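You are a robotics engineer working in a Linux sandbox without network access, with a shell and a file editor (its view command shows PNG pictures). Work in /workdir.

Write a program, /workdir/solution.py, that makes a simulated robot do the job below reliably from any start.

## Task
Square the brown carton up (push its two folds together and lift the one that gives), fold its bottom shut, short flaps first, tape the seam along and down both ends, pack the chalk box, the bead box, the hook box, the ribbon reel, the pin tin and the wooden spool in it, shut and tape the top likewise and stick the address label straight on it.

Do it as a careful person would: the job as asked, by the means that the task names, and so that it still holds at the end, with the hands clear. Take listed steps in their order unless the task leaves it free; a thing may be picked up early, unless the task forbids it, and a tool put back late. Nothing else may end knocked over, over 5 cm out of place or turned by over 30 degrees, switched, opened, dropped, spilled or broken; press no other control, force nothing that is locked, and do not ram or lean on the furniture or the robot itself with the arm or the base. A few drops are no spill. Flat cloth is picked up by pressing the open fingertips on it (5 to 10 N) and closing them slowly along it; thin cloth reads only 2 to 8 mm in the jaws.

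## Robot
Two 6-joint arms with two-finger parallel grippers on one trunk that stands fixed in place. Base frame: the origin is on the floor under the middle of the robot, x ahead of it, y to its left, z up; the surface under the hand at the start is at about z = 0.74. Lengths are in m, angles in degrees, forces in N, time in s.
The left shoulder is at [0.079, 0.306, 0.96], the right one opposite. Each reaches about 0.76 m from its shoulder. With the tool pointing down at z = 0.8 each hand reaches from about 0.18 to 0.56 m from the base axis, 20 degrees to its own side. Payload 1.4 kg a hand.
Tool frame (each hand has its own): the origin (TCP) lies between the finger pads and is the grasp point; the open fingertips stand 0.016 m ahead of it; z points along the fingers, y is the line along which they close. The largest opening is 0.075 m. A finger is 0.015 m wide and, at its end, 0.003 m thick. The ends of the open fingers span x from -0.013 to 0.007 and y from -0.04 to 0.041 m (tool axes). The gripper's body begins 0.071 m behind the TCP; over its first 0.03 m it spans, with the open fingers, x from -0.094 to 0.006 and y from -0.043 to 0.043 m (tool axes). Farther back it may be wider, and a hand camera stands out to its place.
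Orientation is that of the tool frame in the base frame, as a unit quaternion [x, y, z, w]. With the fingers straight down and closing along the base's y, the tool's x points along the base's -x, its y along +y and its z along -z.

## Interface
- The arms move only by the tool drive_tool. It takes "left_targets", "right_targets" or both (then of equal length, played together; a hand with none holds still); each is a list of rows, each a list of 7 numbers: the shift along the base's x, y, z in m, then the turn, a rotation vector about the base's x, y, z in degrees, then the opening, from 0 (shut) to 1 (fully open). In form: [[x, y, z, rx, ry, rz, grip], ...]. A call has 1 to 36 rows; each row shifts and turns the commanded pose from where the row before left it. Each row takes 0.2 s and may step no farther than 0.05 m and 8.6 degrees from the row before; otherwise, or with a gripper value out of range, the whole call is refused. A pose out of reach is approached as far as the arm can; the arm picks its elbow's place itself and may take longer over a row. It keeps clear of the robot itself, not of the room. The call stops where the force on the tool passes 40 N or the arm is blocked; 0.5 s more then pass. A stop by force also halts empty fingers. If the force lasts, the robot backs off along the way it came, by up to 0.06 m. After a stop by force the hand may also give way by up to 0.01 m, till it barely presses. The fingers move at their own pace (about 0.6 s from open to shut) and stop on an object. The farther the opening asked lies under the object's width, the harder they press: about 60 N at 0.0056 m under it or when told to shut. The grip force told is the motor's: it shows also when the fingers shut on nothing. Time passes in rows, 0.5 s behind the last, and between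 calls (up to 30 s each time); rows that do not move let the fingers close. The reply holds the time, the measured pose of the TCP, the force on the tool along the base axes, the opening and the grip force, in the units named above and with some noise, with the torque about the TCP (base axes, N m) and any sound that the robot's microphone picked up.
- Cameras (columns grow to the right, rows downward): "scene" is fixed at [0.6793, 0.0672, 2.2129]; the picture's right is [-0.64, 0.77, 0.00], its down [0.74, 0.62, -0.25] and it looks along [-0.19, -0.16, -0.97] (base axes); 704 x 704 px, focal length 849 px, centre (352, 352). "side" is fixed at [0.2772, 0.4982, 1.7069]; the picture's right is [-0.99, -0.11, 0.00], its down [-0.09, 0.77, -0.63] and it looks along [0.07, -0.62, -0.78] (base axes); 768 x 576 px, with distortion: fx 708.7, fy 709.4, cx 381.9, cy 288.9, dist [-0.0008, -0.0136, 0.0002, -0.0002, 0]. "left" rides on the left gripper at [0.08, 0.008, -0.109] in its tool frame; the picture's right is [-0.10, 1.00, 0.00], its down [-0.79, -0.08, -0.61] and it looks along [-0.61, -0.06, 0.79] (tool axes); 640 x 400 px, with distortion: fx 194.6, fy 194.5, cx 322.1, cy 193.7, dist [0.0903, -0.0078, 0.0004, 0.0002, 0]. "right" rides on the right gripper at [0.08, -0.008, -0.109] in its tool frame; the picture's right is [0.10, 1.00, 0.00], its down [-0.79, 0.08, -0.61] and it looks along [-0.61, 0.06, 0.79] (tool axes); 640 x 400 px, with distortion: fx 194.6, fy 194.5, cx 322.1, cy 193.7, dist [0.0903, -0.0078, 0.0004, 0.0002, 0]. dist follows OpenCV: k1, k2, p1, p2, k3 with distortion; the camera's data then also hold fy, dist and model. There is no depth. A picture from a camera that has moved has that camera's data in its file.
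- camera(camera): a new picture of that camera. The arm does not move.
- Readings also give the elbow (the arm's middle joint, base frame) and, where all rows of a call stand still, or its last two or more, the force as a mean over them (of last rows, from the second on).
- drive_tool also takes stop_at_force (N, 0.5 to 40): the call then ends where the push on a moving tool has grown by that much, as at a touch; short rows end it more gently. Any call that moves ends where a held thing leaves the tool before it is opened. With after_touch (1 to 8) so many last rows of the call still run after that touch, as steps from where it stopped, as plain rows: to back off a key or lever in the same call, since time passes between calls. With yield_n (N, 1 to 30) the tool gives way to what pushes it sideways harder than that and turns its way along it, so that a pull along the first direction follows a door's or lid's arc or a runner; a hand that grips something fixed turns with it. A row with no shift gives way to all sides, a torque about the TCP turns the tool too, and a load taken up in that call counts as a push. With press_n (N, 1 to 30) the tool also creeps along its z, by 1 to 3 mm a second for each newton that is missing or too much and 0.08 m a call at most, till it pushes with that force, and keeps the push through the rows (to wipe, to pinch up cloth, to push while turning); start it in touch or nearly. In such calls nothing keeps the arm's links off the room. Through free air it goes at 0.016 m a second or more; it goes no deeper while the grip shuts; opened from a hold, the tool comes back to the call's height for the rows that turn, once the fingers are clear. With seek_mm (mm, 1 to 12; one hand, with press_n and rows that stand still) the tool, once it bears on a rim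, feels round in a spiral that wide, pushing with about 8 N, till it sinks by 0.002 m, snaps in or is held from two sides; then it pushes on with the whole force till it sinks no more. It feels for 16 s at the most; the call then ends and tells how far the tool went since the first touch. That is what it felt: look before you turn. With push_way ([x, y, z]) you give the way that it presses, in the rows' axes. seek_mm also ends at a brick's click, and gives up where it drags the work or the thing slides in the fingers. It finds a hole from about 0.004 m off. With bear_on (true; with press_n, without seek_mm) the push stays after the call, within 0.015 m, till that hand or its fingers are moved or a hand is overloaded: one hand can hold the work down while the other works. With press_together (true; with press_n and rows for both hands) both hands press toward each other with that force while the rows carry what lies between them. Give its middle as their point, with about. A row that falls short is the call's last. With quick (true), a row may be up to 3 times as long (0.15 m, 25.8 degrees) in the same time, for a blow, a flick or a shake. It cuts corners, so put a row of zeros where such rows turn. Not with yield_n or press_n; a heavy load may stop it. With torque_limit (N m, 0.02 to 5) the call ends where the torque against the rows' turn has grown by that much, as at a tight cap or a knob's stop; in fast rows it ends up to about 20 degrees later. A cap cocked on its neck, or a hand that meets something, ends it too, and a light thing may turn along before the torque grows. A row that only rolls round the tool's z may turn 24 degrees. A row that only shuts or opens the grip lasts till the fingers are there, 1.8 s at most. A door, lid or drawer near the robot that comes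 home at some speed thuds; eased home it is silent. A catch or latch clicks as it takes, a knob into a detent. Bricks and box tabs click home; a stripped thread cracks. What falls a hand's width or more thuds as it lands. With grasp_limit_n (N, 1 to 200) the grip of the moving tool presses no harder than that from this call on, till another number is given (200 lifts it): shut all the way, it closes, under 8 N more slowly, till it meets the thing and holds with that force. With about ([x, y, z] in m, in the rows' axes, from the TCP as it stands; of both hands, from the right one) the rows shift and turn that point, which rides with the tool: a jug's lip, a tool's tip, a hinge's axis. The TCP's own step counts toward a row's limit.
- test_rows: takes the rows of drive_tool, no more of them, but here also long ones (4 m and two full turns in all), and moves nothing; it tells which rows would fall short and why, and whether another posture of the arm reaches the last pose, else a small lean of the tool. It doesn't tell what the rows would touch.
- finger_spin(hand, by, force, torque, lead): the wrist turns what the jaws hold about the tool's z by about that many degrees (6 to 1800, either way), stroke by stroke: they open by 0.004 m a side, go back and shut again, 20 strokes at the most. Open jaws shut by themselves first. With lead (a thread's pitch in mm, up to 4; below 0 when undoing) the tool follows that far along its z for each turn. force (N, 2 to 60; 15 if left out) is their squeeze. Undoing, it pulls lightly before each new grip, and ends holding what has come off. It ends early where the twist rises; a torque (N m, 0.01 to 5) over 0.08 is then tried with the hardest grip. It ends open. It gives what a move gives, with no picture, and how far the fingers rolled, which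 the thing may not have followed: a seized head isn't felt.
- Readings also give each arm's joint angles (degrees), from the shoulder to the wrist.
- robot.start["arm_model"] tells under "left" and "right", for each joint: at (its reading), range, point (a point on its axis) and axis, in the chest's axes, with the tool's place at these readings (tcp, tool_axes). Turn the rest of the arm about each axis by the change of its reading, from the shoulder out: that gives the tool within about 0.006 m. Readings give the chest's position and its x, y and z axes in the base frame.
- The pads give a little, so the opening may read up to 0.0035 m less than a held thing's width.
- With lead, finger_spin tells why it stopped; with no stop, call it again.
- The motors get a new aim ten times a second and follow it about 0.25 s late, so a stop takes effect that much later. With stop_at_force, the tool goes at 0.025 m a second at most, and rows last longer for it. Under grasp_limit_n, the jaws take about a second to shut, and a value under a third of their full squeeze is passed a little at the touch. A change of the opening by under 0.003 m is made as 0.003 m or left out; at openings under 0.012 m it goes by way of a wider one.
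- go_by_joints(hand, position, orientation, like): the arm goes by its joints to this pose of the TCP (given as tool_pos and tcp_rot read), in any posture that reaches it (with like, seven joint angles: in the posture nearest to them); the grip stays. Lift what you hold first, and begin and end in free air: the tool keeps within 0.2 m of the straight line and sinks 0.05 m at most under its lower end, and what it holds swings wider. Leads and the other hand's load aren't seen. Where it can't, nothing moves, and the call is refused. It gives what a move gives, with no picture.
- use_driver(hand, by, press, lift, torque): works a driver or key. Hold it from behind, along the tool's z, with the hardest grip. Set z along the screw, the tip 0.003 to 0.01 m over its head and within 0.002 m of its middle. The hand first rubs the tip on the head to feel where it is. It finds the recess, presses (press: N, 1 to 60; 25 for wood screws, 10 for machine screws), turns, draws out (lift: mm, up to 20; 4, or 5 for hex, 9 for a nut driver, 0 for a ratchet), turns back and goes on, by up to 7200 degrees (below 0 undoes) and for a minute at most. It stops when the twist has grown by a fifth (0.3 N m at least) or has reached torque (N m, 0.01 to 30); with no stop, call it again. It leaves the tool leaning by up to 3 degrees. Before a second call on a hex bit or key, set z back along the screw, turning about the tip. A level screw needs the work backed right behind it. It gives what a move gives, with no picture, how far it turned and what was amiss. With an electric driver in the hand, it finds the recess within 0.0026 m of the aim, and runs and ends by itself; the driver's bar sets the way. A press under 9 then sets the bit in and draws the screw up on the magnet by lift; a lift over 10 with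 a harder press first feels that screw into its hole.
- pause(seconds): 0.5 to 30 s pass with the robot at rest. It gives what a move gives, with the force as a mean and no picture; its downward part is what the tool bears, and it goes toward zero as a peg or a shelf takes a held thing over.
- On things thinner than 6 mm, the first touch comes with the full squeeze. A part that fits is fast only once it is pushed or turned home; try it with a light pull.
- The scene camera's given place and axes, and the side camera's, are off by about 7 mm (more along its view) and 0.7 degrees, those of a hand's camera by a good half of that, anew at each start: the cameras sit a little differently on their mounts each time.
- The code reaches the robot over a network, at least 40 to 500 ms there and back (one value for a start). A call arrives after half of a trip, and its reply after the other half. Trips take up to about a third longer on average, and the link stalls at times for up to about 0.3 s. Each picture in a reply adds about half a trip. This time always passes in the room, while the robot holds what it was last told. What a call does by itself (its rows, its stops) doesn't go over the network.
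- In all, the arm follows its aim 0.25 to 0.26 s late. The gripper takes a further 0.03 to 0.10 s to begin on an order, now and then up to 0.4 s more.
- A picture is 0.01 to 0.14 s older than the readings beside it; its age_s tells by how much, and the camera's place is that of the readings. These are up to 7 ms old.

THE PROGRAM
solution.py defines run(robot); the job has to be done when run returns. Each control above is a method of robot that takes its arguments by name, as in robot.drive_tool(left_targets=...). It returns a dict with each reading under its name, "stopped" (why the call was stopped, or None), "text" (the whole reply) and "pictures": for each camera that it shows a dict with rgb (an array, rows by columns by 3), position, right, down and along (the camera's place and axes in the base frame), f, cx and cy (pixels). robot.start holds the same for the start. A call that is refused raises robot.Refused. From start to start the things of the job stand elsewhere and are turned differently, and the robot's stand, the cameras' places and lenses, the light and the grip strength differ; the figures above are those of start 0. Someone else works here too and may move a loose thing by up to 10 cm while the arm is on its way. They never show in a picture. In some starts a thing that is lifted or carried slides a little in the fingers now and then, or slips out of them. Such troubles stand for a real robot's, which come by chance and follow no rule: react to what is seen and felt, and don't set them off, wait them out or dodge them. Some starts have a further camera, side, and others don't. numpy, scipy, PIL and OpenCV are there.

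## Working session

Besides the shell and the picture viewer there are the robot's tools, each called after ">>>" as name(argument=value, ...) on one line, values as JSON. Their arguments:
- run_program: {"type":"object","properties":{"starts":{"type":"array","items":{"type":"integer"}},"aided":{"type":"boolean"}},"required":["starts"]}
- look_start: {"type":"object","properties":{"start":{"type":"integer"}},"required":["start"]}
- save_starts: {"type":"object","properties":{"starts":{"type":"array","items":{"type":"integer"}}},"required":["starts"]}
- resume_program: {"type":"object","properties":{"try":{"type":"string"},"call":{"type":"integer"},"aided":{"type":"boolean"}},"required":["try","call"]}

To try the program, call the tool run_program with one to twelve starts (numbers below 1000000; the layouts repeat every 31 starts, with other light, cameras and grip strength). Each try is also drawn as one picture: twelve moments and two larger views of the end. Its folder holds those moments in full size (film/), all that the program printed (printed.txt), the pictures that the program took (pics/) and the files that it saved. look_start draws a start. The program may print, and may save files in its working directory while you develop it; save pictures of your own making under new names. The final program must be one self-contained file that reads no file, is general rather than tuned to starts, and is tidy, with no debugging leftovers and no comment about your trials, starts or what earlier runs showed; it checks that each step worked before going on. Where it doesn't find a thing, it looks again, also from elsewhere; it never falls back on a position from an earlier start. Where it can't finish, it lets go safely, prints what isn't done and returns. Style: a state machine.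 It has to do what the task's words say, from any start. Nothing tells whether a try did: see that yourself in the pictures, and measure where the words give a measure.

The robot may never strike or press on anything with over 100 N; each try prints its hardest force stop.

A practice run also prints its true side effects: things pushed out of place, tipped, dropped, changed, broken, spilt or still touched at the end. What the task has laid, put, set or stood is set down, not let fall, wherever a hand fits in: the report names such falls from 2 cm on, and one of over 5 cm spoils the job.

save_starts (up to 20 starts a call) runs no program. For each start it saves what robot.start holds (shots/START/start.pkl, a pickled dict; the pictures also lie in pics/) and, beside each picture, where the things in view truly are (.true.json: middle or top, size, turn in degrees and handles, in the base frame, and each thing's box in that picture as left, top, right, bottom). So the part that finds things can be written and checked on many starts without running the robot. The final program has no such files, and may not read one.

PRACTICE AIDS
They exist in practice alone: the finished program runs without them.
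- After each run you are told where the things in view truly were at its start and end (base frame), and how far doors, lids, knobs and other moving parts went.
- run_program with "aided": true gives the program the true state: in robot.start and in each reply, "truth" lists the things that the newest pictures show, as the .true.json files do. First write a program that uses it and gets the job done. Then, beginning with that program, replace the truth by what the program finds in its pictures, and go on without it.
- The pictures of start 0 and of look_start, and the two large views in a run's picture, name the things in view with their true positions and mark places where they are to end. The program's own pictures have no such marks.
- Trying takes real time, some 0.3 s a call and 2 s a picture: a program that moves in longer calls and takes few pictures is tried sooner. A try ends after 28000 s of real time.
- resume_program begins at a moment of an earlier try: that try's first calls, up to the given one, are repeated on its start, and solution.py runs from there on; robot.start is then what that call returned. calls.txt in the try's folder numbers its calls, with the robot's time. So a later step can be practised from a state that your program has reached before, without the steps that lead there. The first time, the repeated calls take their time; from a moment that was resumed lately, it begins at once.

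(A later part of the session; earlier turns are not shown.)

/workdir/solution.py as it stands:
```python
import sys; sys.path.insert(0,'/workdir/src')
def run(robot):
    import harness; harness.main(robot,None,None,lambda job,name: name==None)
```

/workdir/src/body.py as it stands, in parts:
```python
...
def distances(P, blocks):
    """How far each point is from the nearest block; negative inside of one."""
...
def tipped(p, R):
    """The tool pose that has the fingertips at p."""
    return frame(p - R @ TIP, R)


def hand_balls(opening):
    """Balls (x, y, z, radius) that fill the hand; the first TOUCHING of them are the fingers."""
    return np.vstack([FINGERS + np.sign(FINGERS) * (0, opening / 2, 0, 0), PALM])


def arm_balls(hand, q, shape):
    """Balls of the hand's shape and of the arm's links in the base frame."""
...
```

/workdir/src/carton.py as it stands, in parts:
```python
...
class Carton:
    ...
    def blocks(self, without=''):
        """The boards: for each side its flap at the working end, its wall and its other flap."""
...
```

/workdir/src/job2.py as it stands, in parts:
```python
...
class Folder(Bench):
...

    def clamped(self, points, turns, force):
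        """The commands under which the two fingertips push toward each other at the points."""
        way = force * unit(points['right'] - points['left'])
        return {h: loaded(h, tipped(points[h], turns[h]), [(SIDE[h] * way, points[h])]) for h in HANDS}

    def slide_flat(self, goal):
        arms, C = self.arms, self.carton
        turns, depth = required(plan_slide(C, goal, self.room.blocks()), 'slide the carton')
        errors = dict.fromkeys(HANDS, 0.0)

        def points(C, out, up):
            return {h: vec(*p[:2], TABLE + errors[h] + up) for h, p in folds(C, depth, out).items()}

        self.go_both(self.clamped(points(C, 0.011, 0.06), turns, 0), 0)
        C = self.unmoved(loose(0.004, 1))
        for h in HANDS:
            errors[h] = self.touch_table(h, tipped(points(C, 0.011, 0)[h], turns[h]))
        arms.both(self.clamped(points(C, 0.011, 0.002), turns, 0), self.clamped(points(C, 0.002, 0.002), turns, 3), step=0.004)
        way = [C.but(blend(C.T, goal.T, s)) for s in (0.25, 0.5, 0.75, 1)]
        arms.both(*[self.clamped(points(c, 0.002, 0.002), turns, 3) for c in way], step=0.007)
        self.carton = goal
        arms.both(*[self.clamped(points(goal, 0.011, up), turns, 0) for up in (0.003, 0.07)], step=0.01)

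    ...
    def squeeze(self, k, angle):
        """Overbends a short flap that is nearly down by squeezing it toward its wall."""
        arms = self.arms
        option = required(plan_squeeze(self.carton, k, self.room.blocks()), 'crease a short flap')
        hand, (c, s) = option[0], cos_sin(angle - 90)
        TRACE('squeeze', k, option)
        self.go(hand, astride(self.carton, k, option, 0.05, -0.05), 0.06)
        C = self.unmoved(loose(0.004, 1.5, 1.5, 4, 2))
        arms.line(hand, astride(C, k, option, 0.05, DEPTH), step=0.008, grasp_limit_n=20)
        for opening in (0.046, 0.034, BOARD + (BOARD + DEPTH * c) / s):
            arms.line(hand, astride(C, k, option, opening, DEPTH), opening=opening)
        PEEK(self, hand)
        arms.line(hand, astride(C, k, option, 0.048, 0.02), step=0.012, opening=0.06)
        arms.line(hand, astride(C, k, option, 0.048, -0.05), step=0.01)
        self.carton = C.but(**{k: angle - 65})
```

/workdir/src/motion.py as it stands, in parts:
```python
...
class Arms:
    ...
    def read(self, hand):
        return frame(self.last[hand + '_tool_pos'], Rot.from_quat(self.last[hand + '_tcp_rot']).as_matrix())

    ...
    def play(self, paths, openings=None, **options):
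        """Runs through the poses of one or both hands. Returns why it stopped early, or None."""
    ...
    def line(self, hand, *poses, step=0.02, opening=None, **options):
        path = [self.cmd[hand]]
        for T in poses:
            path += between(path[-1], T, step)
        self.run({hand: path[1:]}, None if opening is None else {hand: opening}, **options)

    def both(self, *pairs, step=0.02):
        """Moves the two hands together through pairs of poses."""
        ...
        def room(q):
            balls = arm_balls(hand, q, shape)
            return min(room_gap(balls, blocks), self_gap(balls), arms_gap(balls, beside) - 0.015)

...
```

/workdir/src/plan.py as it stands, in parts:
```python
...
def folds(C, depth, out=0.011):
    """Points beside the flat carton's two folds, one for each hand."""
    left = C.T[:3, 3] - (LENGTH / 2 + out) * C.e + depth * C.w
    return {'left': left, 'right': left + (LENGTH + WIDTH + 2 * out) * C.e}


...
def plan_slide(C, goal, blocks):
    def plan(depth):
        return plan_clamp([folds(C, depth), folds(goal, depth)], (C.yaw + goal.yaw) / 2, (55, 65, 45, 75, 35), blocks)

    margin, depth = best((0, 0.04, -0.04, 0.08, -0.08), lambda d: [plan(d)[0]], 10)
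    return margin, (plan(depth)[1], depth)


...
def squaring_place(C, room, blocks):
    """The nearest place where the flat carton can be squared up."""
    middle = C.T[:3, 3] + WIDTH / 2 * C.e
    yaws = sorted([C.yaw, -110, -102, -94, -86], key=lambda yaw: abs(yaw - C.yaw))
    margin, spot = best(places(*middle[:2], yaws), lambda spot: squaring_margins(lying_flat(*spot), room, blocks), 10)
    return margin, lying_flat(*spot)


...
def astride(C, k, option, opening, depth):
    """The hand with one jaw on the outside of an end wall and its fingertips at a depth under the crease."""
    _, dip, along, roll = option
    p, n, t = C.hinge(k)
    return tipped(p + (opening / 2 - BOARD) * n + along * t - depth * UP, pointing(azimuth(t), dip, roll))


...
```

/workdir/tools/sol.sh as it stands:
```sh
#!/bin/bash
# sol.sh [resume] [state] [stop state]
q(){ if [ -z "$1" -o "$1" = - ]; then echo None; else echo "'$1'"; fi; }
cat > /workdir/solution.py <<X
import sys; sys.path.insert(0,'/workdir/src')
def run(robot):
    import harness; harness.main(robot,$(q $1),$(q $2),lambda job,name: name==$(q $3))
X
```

```bash
cd /workdir; awk '$1>=32' runs/076_start4/log.txt | cut -c1-150; tail -4 runs/076_start16/log.txt | cut -c1-150; cat > v/q1.py <<'E'
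import sys,pickle,glob; sys.path.insert(0,'/workdir/src')
from job import *
np.set_printoptions(precision=3,suppress=True,linewidth=200)
def load(r): run,n=r.split('/'); return pickle.load(open(glob.glob(f'/workdir/runs/{run}*/state_{n}.pkl')[0],'rb'))[0]
if __name__=='__main__':
    j=load('076_start4/30'); B=j.room.blocks(); C=j.carton
    m,G=squaring_place(C,j.room,B); m,(R,d)=plan_slide(C,G,B); print(m,R,d)
    T=tipped(folds(C,d)['left'],R['left']); b=arm_balls('left',ik('left',T),hand_balls(0)); print(T[:3,3],(distances(b[:,:3],B)-b[:,3])[:28])
E
python3 v/q1.py
```

```text
32 t76 go_both:41<slide_flat:37 L19 [0.355, -0.074, 0.8196] F[0.2, 0.0, 1.3] w0.0000 
33 t82 go_both:41<slide_flat:37 R27 [0.5786, -0.4045, 0.8213] F[-3.9, 1.2, 0.4] w0.0000 
37 t84 touch_table:18<slide_flat:40 L3 [0.3555, -0.0739, 0.7734] F[-0.6, 0.3, 1.9] w0.0000 
38 t86 touch_table:19<slide_flat:40 L15 [0.3541, -0.0752, 0.7607] F[0.7, 1.2, 2.4] w0.0000 stopped in row 8 (left hand): the force on the tool changed
39 t88 touch_table:18<slide_flat:40 R3 [0.5792, -0.4053, 0.7756] F[-1.3, 0.7, -0.3] w0.0000 
40 t90 touch_table:19<slide_flat:40 R15 [0.5791, -0.4041, 0.7608] F[-2.1, 0.7, -0.4] w0.0000 stopped in row 10 (right hand): the force on the tool cha
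41 t92 slide_flat:41<make_room:33 L8 [0.3687, -0.092, 0.7724] F[-0.6, 1.4, -0.2] w0.0000 R8 [0.5739, -0.3997, 0.7605] F[4.4, -2.9, 3.3] w0.0000 
42 t97 slide_flat:43<make_room:33 L21 [0.4282, -0.103, 0.7706] F[-1.2, 1.4, 0.3] w0.0000 R21 [0.4628, -0.4622, 0.7613] F[4.3, 0.2, 2.6] w0.0000 
43 t100 slide_flat:45<make_room:33 L10 [0.4245, -0.0827, 0.8289] F[0.5, -0.2, -1.4] w0.0000 R10 [0.457, -0.4836, 0.8266] F[-0.5, 0.3, -0.8] w0.0000 
44 t102 locate:135<make_room:34 L6 [0.4523, 0.0022, 0.9177] F[-2.1, -0.2, 0.1] w0.0000 
45 t103 locate:135<make_room:34 R6 [0.393, -0.3878, 0.9672] F[2.2, -1.1, -0.5] w0.0000 
134 t247 go:36<squeeze:185 R9 [0.4059, -0.2828, 0.9806] F[0.8, -0.5, 0.2] w0.0605 
138 t251 squeeze:187<crease_short:69 R11 [0.4045, -0.284, 0.8988] F[0.2, -0.8, 2.8] w0.0605 
139 t253 squeeze:189<crease_short:69 R1 [0.4047, -0.2843, 0.8974] F[0.8, 0.7, 2.3] w0.0458 
140 t254 squeeze:189<crease_short:69 R1 [0.4058, -0.2906, 0.8972] F[-0.4, 2.0, 2.0] w0.0334 stopped in row 1 (right hand): the held thing left the too
11.9495776178466 {'left': array([[-0.875, -0.439,  0.205],
       [-0.485,  0.793, -0.37 ],
       [-0.   , -0.423, -0.906]]), 'right': array([[-0.423, -0.899,  0.113],
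       [-0.868,  0.438,  0.233],
       [-0.259,  0.   , -0.966]])} 0.04
[ 0.358 -0.066  0.758] [0.029 0.032 0.023 0.026 0.014 0.019 0.009 0.019 0.026 0.031 0.022 0.033 0.036 0.045 0.064 0.07  0.065 0.068 0.057 0.034 0.069 0.048 0.084 0.058 0.069 0.094 0.072 0.076]
```

```bash
cd /workdir; python3 - <<'E'
p='src/job2.py'; s=open(p).read()
s=s.replace('''    def clamped(self, points, turns, force):''','''    def clamped(self, points, turns, force, down=0.0):''').replace("[(SIDE[h] * way, points[h])]","[(SIDE[h] * way - down * UP, points[h])]")
s=s.replace('''        arms.both(self.clamped(points(C, 0.011, 0.002), turns, 0), self.clamped(points(C, 0.002, 0.002), turns, 3), step=0.004)
''','''        arms.both(*[self.clamped(points(C, out, 0.0005), turns, *push) for out, push in ((0.011, [0]), (0.002, [0]), (0.002, (2.5, 1.5)))], step=0.004)
''').replace("self.clamped(points(c, 0.002, 0.002), turns, 3)","self.clamped(points(c, 0.002, 0.0005), turns, 2.5, 1.5)")
s=s.replace("step=0.008, grasp_limit_n=20)","step=0.008, grasp_limit_n=200)").replace('''            arms.line(hand, astride(C, k, option, opening, DEPTH), opening=opening)
''','''            arms.play({hand: [astride(C, k, option, opening, DEPTH)] * 2}, {hand: opening})
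''')
open(p,'w').write(s)
E
tools/sol.sh 076_start4/30; cp solution.py v/s4.py
```

```text
(no output)
```

```bash
cd /workdir; tools/sol.sh 076_start16/133
```

```text
(no output)
```

>>> resume_program(try="076_start16", call=133, aided=true)

```text
start 16: the program ran to its end; ended at 294 s after 35 calls; force stops 0; side effects: none; picture: runs/077_start16/film.png
truly, at the start (base frame, m): brown carton middle [0.431, -0.122, 0.742], turned -86.0 degrees; chalk box middle [0.266, 0.022, 0.752], turned -166.0 degrees; brown carton inside top [0.387, -0.125, 0.818], turned -86.0 degrees; bead box middle [0.279, 0.111, 0.757], turned 15.0 degrees; hook box middle [0.496, 0.079, 0.75], turned 34.0 degrees; ribbon reel middle [0.31, 0.235, 0.754], turned 18.0 degrees; pin tin middle [0.382, 0.17, 0.753], turned -86.0 degrees; wooden spool middle [0.418, 0.228, 0.76], turned -174.0 degrees; address label middle [0.594, 0.14, 0.815], turned -86.0 degrees; brown carton left bottom flap middle [0.344, -0.093, 0.748], turned to 0.0 degrees (shut 90.0, open 0.0); brown carton front bottom flap middle [0.343, -0.128, 0.742], turned to 0.0 degrees (shut 90.0, open 0.0); spool rod middle [0.377, 0.305, 0.794], turned -86.0 degrees; brown carton left wall middle [0.429, -0.087, 0.748], turned to 2.0 degrees (shut 90.0, open 0.0); brown carton back bottom flap middle [0.353, -0.278, 0.751], turned to 0.0 degrees (shut 90.0, open 0.0); cone holder middle [0.284, 0.294, 0.757], turned -86.0 degrees; spool rod middle [0.418, 0.308, 0.794], turned -86.0 degrees
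truly, at the end (base frame, m): brown carton middle [0.345, -0.214, 0.866], turned -70.0 degrees; chalk box middle [0.266, 0.022, 0.752], turned -166.0 degrees; brown carton inside top [0.417, -0.189, 0.911], turned -70.0 degrees; bead box middle [0.279, 0.111, 0.757], turned 15.0 degrees; hook box middle [0.496, 0.079, 0.75], turned 34.0 degrees; ribbon reel middle [0.31, 0.235, 0.754], turned 18.0 degrees; pin tin middle [0.382, 0.17, 0.753], turned -86.0 degrees; wooden spool middle [0.418, 0.228, 0.76], turned -174.0 degrees; address label middle [0.594, 0.14, 0.815], turned -86.0 degrees; brown carton front bottom flap middle [0.344, -0.215, 0.955], turned to -1.4 degrees (shut 90.0, open 0.0); brown carton right bottom flap middle [0.445, -0.261, 0.919], turned to 81.7 degrees (shut 90.0, open 0.0); brown carton left bottom flap middle [0.392, -0.123, 0.913], turned to 90.3 degrees (shut 90.0, open 0.0); brown carton back bottom flap middle [0.493, -0.169, 0.955], turned to -1.4 degrees (shut 90.0, open 0.0); brown carton left wall middle [0.381, -0.086, 0.866], turned to 87.4 degrees (shut 90.0, open 0.0); brown carton right wall middle [0.456, -0.297, 0.866], turned to 87.4 degrees (shut 90.0, open 0.0); brown carton back wall middle [0.492, -0.169, 0.866], turned to 92.6 degrees (shut 90.0, open 0.0)
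truly, parts that move: brown carton left bottom flap turns from 90 (shut) to 0 (open) degrees: 0 at the start, -0.4 to 149.4 on the way, 90.3 at the end; brown carton front bottom flap turns from 90 (shut) to 0 (open) degrees: 0 at the start, -3 to 0 on the way, -1.4 at the end; brown carton left wall turns from 90 (shut) to 0 (open) degrees: 2 at the start, 2 to 89 on the way, 87.4 at the end; brown carton back bottom flap turns from 90 (shut) to 0 (open) degrees: 0 at the start, -1.7 to 5.3 on the way, -1.4 at the end; brown carton back wall turns from 90 (shut) to 0 (open) degrees: 178 at the start, 91 to 178 on the way, 92.6 at the end; brown carton left top flap turns from 90 (shut) to 0 (open) degrees: 0 at the start, 0 to 0 on the way, 0 at the end; brown carton front top flap turns from 90 (shut) to 0 (open) degrees: 0 at the start, 0 to 1.5 on the way, 0.8 at the end; brown carton back top flap turns from 90 (shut) to 0 (open) degrees: 0 at the start, 0 to 0 on the way, 0 at the end
== crease_short call 133 t0 cpu1
    squeeze R ('right', 90, -0.045, 0)
  fit@137 slr (0.418 -0.188 -70) sk87 L68 R70 F-2 sup0.80 n673 | [1 0 0] y-71.0 t90 sk87 bB-2 fB-2 lB68 rB68
  peek@142 [ 2 -4 -1] y-70.0 t90 sk87 fB-2 lB67 rB150 
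  fit@148 slr (0.417 -0.188 -70) sk88 L69 R93 F-1 sup0.86 n636 | [0 0 0] y-70.0 t90 sk87 bB-1 fB-2 lB67 rB94
    squeeze L ('right', 90, -0.03, 0)
  fit@153 slr (0.417 -0.189 -70) sk87 L68 R94 F-2 sup0.75 n390 | [ 1 -1  0] y-70.0 t90 sk87 bB-1 fB-2 lB67 rB94
  peek@158 [-2  5  0] y-70.0 t90 sk87 bB-1 fB-2 lB149 
  fit@165 slr (0.418 -0.192 -70) sk88 L92 R84 F-2 sup0.85 n621 | [ 0 -1  0] y-70.0 t90 sk87 bB-1 fB-1 lB90 rB82
    try: job.run(getattr(job,state or name) if not callable(state) else type(job.run)(state,job))
         ~~~~~~~^^^^^^^^^^^^^^^^^^^^^^^^^^^^^^^^^^^^^^^^^^^^^^^^^^^^^^^^^^^^^^^^^^^^^^^^^^^^^^^^^
  File "/workdir/src/job.py", line 107, in run
    state = state()
  File "/workdir/src/job.py", line 72, in crease_short
    raise Trouble('the short flaps do not stay down')
kin.Trouble: the short flaps do not stay down

END call 168 t291 cpu3 mem127 [0.345, -0.214, 0.866] y-70.0 t90 sk87 bB-1 fB-1 lB90 rB82
```

```bash
cd /workdir && wc -l src/*.py && cat src/job.py && cat tools/sol.sh && cat harness.py
```

```text
   114 src/body.py
    74 src/calib.py
    72 src/carton.py
   143 src/dev.py
   109 src/dev0.py
    89 src/eyes.py
   118 src/find.py
    77 src/harness.py
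   107 src/job.py
   144 src/job1.py
   193 src/job2.py
    94 src/job3.py
   216 src/kin.py
   208 src/motion.py
   330 src/plan.py
    54 src/room.py
   265 src/vision.py
  2407 total
from job3 import *


# ---------------------------------------------------------------- the state machine

class Job(Taper):
    """Each state does one step, checks it and returns the next state."""

    def survey(self):
        self.park()
        scene = self.eyes.look('scene')
        flat = self.find('flat carton', [scene])
        scene.spread = vec(0, 0, 0.015, 0, 0, 0) + 1e-6
        fit = Fit(lying_flat(flat.place, flat.yaw), loose(0.012, 3), [scene])
        self.carton, self.eyes.scene_move = fit.shape, fit.moves[0] @ self.eyes.scene_move
        self.eyes.place(scene)
        for name in ('rod block', 'sheet'):
            self.note(name, [scene])
            self.room.anchor()
        views = self.true_up(scene)
        for name in ('rod block', 'tape gun', 'sheet', 'label', *ITEMS):
            self.note(name, views[:1])
            self.room.anchor()
        self.gun_home = self.room.seen['tape gun']
        return self.make_room

    def make_room(self):
        C, blocks = self.locate(loose(0.01, 3), ()), self.room.blocks()
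        margin = min(squaring_margins(C, self.room, blocks))
        if margin < 6:
            better, goal = squaring_place(C, self.room, blocks)
            if better > margin + 3:
                self.slide_flat(goal)
                self.locate(loose(0.01, 4))
        return self.square

    def square(self):
        self.open_up()
        if self.locate(loose(0.006, 2, 8, 3, 3)).skew < 55:
            raise Trouble('the carton has folded up again')
        return self.stand

    def spot(self, spots, margins, what):
        goal = required(best_place(spots, self.carton.sealed, margins, self.room, self.room.blocks()), what)
        TRACE('goal', goal.middle, goal.yaw)
        return goal

    def stand(self):
        self.raise_up(self.spot(FOLDING_SPOTS, short_flap_margins, 'fold the flaps'))
        self.locate(loose(0.008, 3, 4, 3, 4))
        return self.fold_short

    def fold_short(self):
        for k in 'NF':
            if self.carton.flaps[k] > 2.2:
                self.bend(k, -10)
                self.locate(loose(0.008, 3, 3, 2, 5))
        for k in 'RL':
            self.bend(k, BEND[k])
            self.locate(loose(0.008, 3, 3, 6, 2))
        self.press_short_flaps()
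        self.locate(loose(0.008, 3, 3, 8, 2))
        return self.crease_short

    def crease_short(self):
        for k in 'RL':
            for angle in (SQUEEZE, SQUEEZE + 5, SQUEEZE + 10):
                if self.carton.flaps[k] < 88:
                    self.squeeze(k, angle)
                    self.locate(loose(0.008, 3, 2, 6, 2))
        if min(self.carton.flaps[k] for k in 'LR') < 85:
            raise Trouble('the short flaps do not stay down')
        return self.fold_long

    def fold_long(self):
        goal = self.spot(SEALING_SPOTS, sealing_margins, 'tape the seam')
        for k in 'NF':
            self.bend(k, BEND[k], goal)
            self.locate(loose(0.01, 4, 1.5, 3, 8))
        return self.take_gun

    def take_gun(self):
        seen = self.room.seen['tape gun']
        if min(gun_margins(lying_gun(seen.place, seen.yaw), WORK_HOLD, self.around('tape gun'))) < 3:
            rest = required(gun_rest(self.gun_home, self.room, self.around('tape gun')), 'turn the tape gun round')
            TRACE('rest', rest[:2, 3], azimuth(rest[:3, 0]))
            self.lift_gun(PLAIN_HOLD)
            self.lay_gun(rest)
        self.lift_gun(WORK_HOLD)
        return self.tape

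    def tape(self):
        self.tape_seam()
        self.locate(loose(0.008, 3, 1, 0, 6), ['left'])
        return self.rest_gun

    def rest_gun(self):
        self.lay_gun(required(gun_rest(self.gun_home, self.room, self.around()), 'lay the tape gun down'))
        return self.turn_over

    def turn_over(self):
        return None

    def run(self, state):
        while state:
            CHECKPOINT(self, state)
            state = state()
#!/bin/bash
# sol.sh [resume] [state] [stop state]
q(){ if [ -z "$1" -o "$1" = - ]; then echo None; else echo "'$1'"; fi; }
cat > /workdir/solution.py <<X
import sys; sys.path.insert(0,'/workdir/src')
def run(robot):
    import harness; harness.main(robot,$(q $1),$(q $2),lambda job,name: name==$(q $3))
Xcat: harness.py: No such file or directory
```

```bash
cd /workdir && cat src/job2.py && cat src/job3.py
```

```text
from job1 import *


# ---------------------------------------------------------------- handling the carton

def required(plan, what):
    margin, option = plan
    if margin < 0.5:
        raise Trouble('there is no room to ' + what)
    return option


class Folder(Bench):
    """The moves that shift, open, turn and fold the carton."""

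    def touch_table(self, hand, T):
        """Feels for the table under a pose; returns by how much it seems to lie too high."""
        self.arms.line(hand, shifted(T, (TABLE + 0.012 - apply(T, TIP)[2]) * UP))
        error = self.arms.feel(hand, -0.03 * UP)[2] - TABLE
        if abs(error) > 0.009:
            raise Trouble('something is in the way of the fingers')
        return error

    def clamped(self, points, turns, force, down=0.0):
        """The commands under which the two fingertips push toward each other at the points."""
        way = force * unit(points['right'] - points['left'])
        return {h: loaded(h, tipped(points[h], turns[h]), [(SIDE[h] * way - down * UP, points[h])]) for h in HANDS}

    def slide_flat(self, goal):
        arms, C = self.arms, self.carton
        turns, depth = required(plan_slide(C, goal, self.room.blocks()), 'slide the carton')
        errors = dict.fromkeys(HANDS, 0.0)

        def points(C, out, up):
            return {h: vec(*p[:2], TABLE + errors[h] + up) for h, p in folds(C, depth, out).items()}

        self.go_both(self.clamped(points(C, 0.011, 0.06), turns, 0), 0)
        C = self.unmoved(loose(0.004, 1))
        for h in HANDS:
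            errors[h] = self.touch_table(h, tipped(points(C, 0.011, 0)[h], turns[h]))
        arms.both(*[self.clamped(points(C, out, 0.0005), turns, *push) for out, push in ((0.011, [0]), (0.002, [0]), (0.002, (2.5, 1.5)))], step=0.004)
        way = [C.but(blend(C.T, goal.T, s)) for s in (0.25, 0.5, 0.75, 1)]
        arms.both(*[self.clamped(points(c, 0.002, 0.0005), turns, 2.5, 1.5) for c in way], step=0.007)
        self.carton = goal
        arms.both(*[self.clamped(points(goal, 0.011, up), turns, 0) for up in (0.003, 0.07)], step=0.01)

    def unmoved(self, spread):
        """Checks with all cameras that the carton is still where the hands have come for it."""
        was = self.carton
        d, a = gap(was.T, self.locate(spread, (), HANDS).T)
        if d > 0.012 or a > 5:
            raise Trouble('the carton has been moved')
        return self.carton

    def pin_lower_layer(self, pin):
        """Sets the left fingertips on the strip of the lower layer that shows under the upper one; returns their pose."""
        arms, C = self.arms, self.carton
        T = pin_pose(C, *pin)
        T = shifted(T, self.touch_table('left', shifted(T, 0.018 * C.w)) * UP)
        arms.line('left', shifted(T, 0.018 * C.w + 0.0028 * UP), shifted(T, 0.011 * C.w + 0.0028 * UP), step=0.003)
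        arms.settle('left', shifted(T, 0.011 * C.w + 0.0028 * UP), 0.0008)
        arms.shift('left', -0.014 * C.w, step=0.003)
        rise = arms.feel('left', -0.016 * UP - 0.004 * C.w)[2] - apply(T, TIP)[2] + BOARD
        TRACE('rise', rise)
        if not 0.0015 < rise < 0.0068:
            raise Trouble('the finger missed the lower layer')
        return arms.pose('left')

    def open_up(self):
        arms = self.arms
        pin, lifter = required(plan_squaring(self.carton, self.room.blocks()), 'square the carton')
        self.go_both({'left': shifted(pin_pose(self.carton, *pin), 0.018 * self.carton.w + 0.05 * UP),
                      'right': shifted(fold_pose(self.carton, *lifter, 0), 0.018 * self.carton.e + 0.05 * UP)}, 0)
        C = self.unmoved(loose(0.004, 1))
        low = (self.touch_table('right', shifted(fold_pose(C, *lifter, 0), 0.018 * C.e)) - 0.0065) * UP
        arms.line('right', shifted(fold_pose(C, *lifter, 2), low + 0.018 * C.e))
        T = self.pin_lower_layer(pin)
        arms.line('left', loaded('left', T, [(-15 * UP, apply(T, TIP))]), step=0.004)
        C = self.locate(loose(0.004, 1.5), (), HANDS)

        def swing(angles, step):
            arms.line('right', *[shifted(fold_pose(C, *lifter, a), low - 0.009 * C.e * ramp(-a, -90, -30)) for a in angles], step=step)

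        swing(range(2, 43, 8), 0.004)
        self.carton = C.but(skew=42)
        if abs(self.locate(loose(0.004, 1.5, 8), (), HANDS).skew - 42) > 15:
            raise Trouble('the fold did not give')
        C = self.carton
        swing([*range(48, 135, 8), 134, *range(126, 69, -8)], 0.012)
        self.carton = C.but(skew=84)
        arms.shift('right', 0.03 * C.e + 0.03 * UP)
        arms.line('left', T, shifted(T, 0.025 * C.w + 0.012 * UP), step=0.008)

    def pinch(self, hand, force):
        self.arms.grip(hand, 0, grasp_limit_n=force)
        if not 0.0008 < self.arms.width(hand) < 0.008:
            raise Trouble('the fingers missed the flap')

    def let_go(self, hand, opening=0.03, back=0.045):
        self.arms.grip(hand, opening)
        self.arms.line(hand, backed(self.arms.cmd[hand], back))

    def raise_up(self, goal):
        """Stands the lying carton on its far end at the goal, squared."""
        arms, C = self.arms, self.carton
        goal = goal.but(shifted(goal.T, (0 if C.sealed else 0.018) * goal.e))
        option = required(plan_raising(C, goal, self.room.blocks()), 'stand the carton up')
        TRACE('raise', option)
        self.go('right', backed(raising(C, goal, *option)[0][1], 0.04), 0.036)
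        steps = raising(self.unmoved(loose(0.004, 1.5, 2, 1, 2)), goal, *option)
        path = [T for _, T in steps]
        arms.line('right', *path[:2], step=0.01)
        arms.line('right', path[2], step=0.01, opening=0.022)
        self.pinch('right', 30)
        arms.line('right', *path[3:], step=0.012)
        leaning = steps[-1][0]
        self.carton = leaning.but(skew=90 if C.sealed else 78)
        self.carton = self.carton.but(shifted(leaning.T, leaning.hinge('F')[0] - self.carton.hinge('F')[0]))
        for _ in range(0 if C.sealed else 4):
            C = self.locate(loose(0.008, 3, 8, 1, 3, 2), ['left'], ['right'])
            if abs(C.skew - 90) < 2:
                break
            shear = -(WIDTH * C.g @ C.e + math.copysign(0.002, C.g @ C.e)) * heading(C.yaw)
            T = on_far_flap(leaning, 74, option[1])
            leaning = leaning.but(shifted(leaning.T, shear))
            arms.line('right', shifted(T, -0.008 * C.f), shifted(T, shear - 0.008 * C.f), on_far_flap(leaning, 82, option[1]), step=0.008)
            self.carton = C.but(skew=90)
        arms.line('right', on_far_flap(tilted(leaning, -6), 84, option[1]), step=0.005)
        self.let_go('right')
        self.carton = upright(self.carton.middle + 0.015 * leaning.f, self.carton.yaw, C.sealed)

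    def bend(self, k, angle, goal=None):
        """Pinches a flap, draws the carton by it to the goal, if any, and bends it on its crease."""
        arms, C = self.arms, self.carton
        hold = required(plan_bend(C, k, self.room.blocks(), goal), 'bend a flap')
        hand = hold[0]
        TRACE('bend', k, hold)
        self.go(hand, backed(bent(C, k, flap_hold(C, k, *hold), C.flaps[k]), 0.045), 0.035)
        C = self.unmoved(loose(0.004, 1.5, 1.5, 3, 3))
        arms.line(hand, bent(C, k, flap_hold(C, k, *hold), C.flaps[k]), step=0.012)
        self.pinch(hand, 40 if k in 'LR' else 60)
        lift = 0.005 if k in 'LR' else 0.002
        arms.shift(hand, lift * UP)
        C = C.but(goal.T) if goal else C

        def arc(a, b, lift):
            return [shifted(bent(C, k, flap_hold(C, k, *hold), x), lift * UP) for x in np.linspace(a, b, int(abs(b - a) / 6) + 2)]

        trial = min(angle, C.flaps[k] + 24)
        arms.line(hand, *arc(C.flaps[k], trial, lift), step=0.008)
        TRACE('trial', twist(arms.pose(hand) @ inv(arms.cmd[hand]), arms.cmd[hand][:3, 3]), arms.force(hand))
        if arms.pose(hand)[2, 3] - arms.cmd[hand][2, 3] > 0.016:
            arms.line(hand, *arc(trial, C.flaps[k], 0), step=0.008)
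            self.carton = C
            raise Trouble('a flap jams')
        arms.line(hand, *arc(trial, angle, lift), step=0.008)
        PEEK(self)
        arms.line(hand, *arc(angle, 0.53 * angle, 0), step=0.008)
        self.carton = C.but(**{k: 0.48 * angle})
        self.let_go(hand, 0.028)

    def press_short_flaps(self):
        """Presses both short flaps down into the carton, each against the other."""
        arms, C = self.arms, self.carton
        plans = required(plan_press(C, self.room.blocks()), 'press the short flaps')
        TRACE('press', plans)

        def poses(angles, force, up=0.0):
            spots = {h: pressing(C, h, plans[h], a) for h, a in zip(HANDS, angles)}
            return {h: loaded(h, shifted(T, up * UP), [(force * push, point)]) for h, (T, point, push) in spots.items()}

        self.go_both(poses([C.flaps[k] - 22 for k in 'LR'], 0), 0)
        C = self.unmoved(loose(0.004, 1.5, 1.5, 4, 2))
        start = vec(C.flaps['L'], C.flaps['R'])
        arms.both(poses(start - 5, 0), *[poses(a, 3.5) for a in np.linspace(start + 5, (PRESS, PRESS), 14)], step=0.007)
        arms.both(*[poses((a, a), 3.5) for a in (112, 96, 80)], poses((65, 65), 0), poses((55, 55), 0, 0.06), step=0.012)
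        self.carton = C.but(L=69, R=69)

    def squeeze(self, k, angle):
        """Overbends a short flap that is nearly down by squeezing it toward its wall."""
        arms = self.arms
        option = required(plan_squeeze(self.carton, k, self.room.blocks()), 'crease a short flap')
        hand, (c, s) = option[0], cos_sin(angle - 90)
        TRACE('squeeze', k, option)
        self.go(hand, astride(self.carton, k, option, 0.05, -0.05), 0.06)
        C = self.unmoved(loose(0.004, 1.5, 1.5, 4, 2))
        arms.line(hand, astride(C, k, option, 0.05, DEPTH), step=0.008, grasp_limit_n=200)
        for opening in (0.046, 0.034, BOARD + (BOARD + DEPTH * c) / s):
            arms.play({hand: [astride(C, k, option, opening, DEPTH)] * 2}, {hand: opening})
        PEEK(self, hand)
        arms.line(hand, astride(C, k, option, 0.048, 0.02), step=0.012, opening=0.06)
        arms.line(hand, astride(C, k, option, 0.048, -0.05), step=0.01)
        self.carton = C.but(**{k: angle - 65})
from job2 import *


# ---------------------------------------------------------------- working with the tape gun

ROLL_FORCE, CLEAR = 6.5, END + ROLLER_RADIUS


class Taper(Folder):
    """The moves with the tape gun."""

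    def lift_gun(self, hold):
        arms = self.arms
        seen = self.approach('right', 'tape gun', lambda seen: backed(lying_gun(seen.place, seen.yaw) @ hold, 0.1), 0.055)
        T = lying_gun(seen.place, seen.yaw) @ hold
        arms.line('right', backed(T, 0.05), T, step=0.012)
        arms.grip('right', 0, grasp_limit_n=200)
        if not 0.014 < arms.width('right') < 0.026:
            raise Trouble('the fingers missed the handle of the tape gun')
        PEEK(self, 'right')
        del self.room.seen['tape gun']
        self.hold, arms.load['right'] = hold, gun_load(hold)
        arms.weight['right'] = GUN_WEIGHT, apply(inv(hold), GUN_MIDDLE)
        arms.shift('right', 0.05 * UP, step=0.008)
        PEEK(self, 'right')

    def lay_gun(self, G):
        arms, T = self.arms, G @ self.hold
        self.go('right', shifted(T, 0.05 * UP), step=0.025)
        arms.line('right', shifted(T, 0.002 * UP), step=0.007)
        PEEK(self, 'right')
        arms.weight['right'], arms.load['right'], self.hold = (0.0, TIP), NO_LOAD, None
        self.room.seen['tape gun'] = Sighting(1.0, G[:3, 3] + 0.028 * UP, azimuth(G[:3, 0]))
        arms.line('right', T)
        self.let_go('right', 0.05, 0.08)

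    def roll(self, *spots, step=0.006):
        """Takes the roller through spots: along the seam, above the top, the gun's slope, and its push along and down."""
        C, path = self.carton, []
        for along, up, slope, push, down in spots:
            G = working_gun(C, along, up, slope)
            pushes = [(push * C.e - down * UP, apply(G, ROLLER))]
            path.append(loaded('right', G @ self.hold, pushes))
        self.arms.sounds.clear()
        self.arms.line('right', *path, step=step)
        G = self.arms.pose('right', pushes) @ inv(self.hold)
        TRACE('roll', vec(*spots[-1]), (apply(G, ROLLER) - C.top) @ C.T[:3, :3], round(math.degrees(math.atan2(-G[2, 0], G[:3, 0] @ C.e))), self.arms.sounds)
        return self.arms.sounds

    def hold_down(self, T, point, force):
        """Lowers the left hand to T and presses down there with a point of it."""
        self.arms.line('left', T, loaded('left', T, [(-force * UP, apply(T, point))]), step=0.007)
        TRACE('hold', apply(self.arms.pose('left', [(-force * UP, apply(T, point))]), point) - apply(T, point), self.arms.force('left'))

    def tape_seam(self):
        arms, C, blocks = self.arms, self.carton, self.room.blocks()
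        paddle = required(plan_paddle(C, blocks), 'hold the flaps down')
        self.go('right', working_gun(C, 0.18, 0.0, 88) @ self.hold, step=0.025)
        arms.travel('left', shifted(paddle_pose(C, paddle), 0.085 * UP), self.around(), 0)
        C = self.unmoved(loose(0.004, 1.5, 1, 3, 4))
        self.hold_down(paddle_pose(C, paddle), PALM_SIDE, 22)
        self.carton = C.but(L=90, R=90, N=88, F=88)
        C = self.locate(loose(0.006, 2, 1, 0, 4), (), ['left'])
        if min(C.flaps.values()) < 80:
            raise Trouble('the long flaps do not go down')
        self.roll((0.15, -0.06, 88, 0, 0), (CLEAR, -0.06, 88, 0, 0), step=0.012)
        PEEK(self)
        self.roll((CLEAR, -0.06, 88, -ROLL_FORCE, 0))
        PEEK(self)
        for z in (-0.048, -0.036, -0.024, -0.008):
            self.roll((CLEAR, z, 88, -ROLL_FORCE, -1))
        self.roll((CLEAR, -0.004, 88, -1, -1), (CLEAR, 0.012, 88, 0, -1), (0.112, 0.02, 88, -1, 0), (0.102, 0.016, 88, -1, 0))
        self.roll((0.102, 0.014, 88, -1, ROLL_FORCE))
        self.roll((0.05, 0.014, 88, -1, ROLL_FORCE))
        PEEK(self, 'left')
        steady = steady_pose(C, required(plan_steady(C, blocks), 'hold the carton'))
        arms.line('left', paddle_pose(C, paddle), shifted(paddle_pose(C, paddle), 0.04 * UP), step=0.01)
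        arms.travel('left', shifted(steady, 0.035 * UP), self.around())
        self.hold_down(shifted(steady, 0.004 * UP), TIP, 16)
        for along, slope in ((0, 78), (-0.04, 60), (-0.075, 52), (-0.104, 46)):
            self.roll((along, 0.014, slope, -1, ROLL_FORCE))
        PEEK(self)
        self.roll((-0.106, 0.014, 45, -1, 0), (-CLEAR - 0.004, 0.012, 40, -1, 0), (-CLEAR - 0.004, -0.012, 38, 0, 1))
        self.roll((-CLEAR, -0.012, 38, ROLL_FORCE, 1))
        for z in (-0.024, -0.036, -0.048, -0.058):
            self.roll((-CLEAR, z, 38, ROLL_FORCE, 1))
        PEEK(self, 'left')
        for slope in range(46, 75, 4):
            if 'snap' in self.roll((-CLEAR, -0.056, slope, 2, 1)):
                break
        PEEK(self, 'left')
        self.roll((-0.15, -0.05, 60, 0, 0), (-0.16, 0.05, 65, 0, 0), step=0.012)
        self.roll((-0.02, 0.08, 70, 0, 0), step=0.02)
        arms.line('left', steady, shifted(steady, 0.045 * UP), step=0.01)
```

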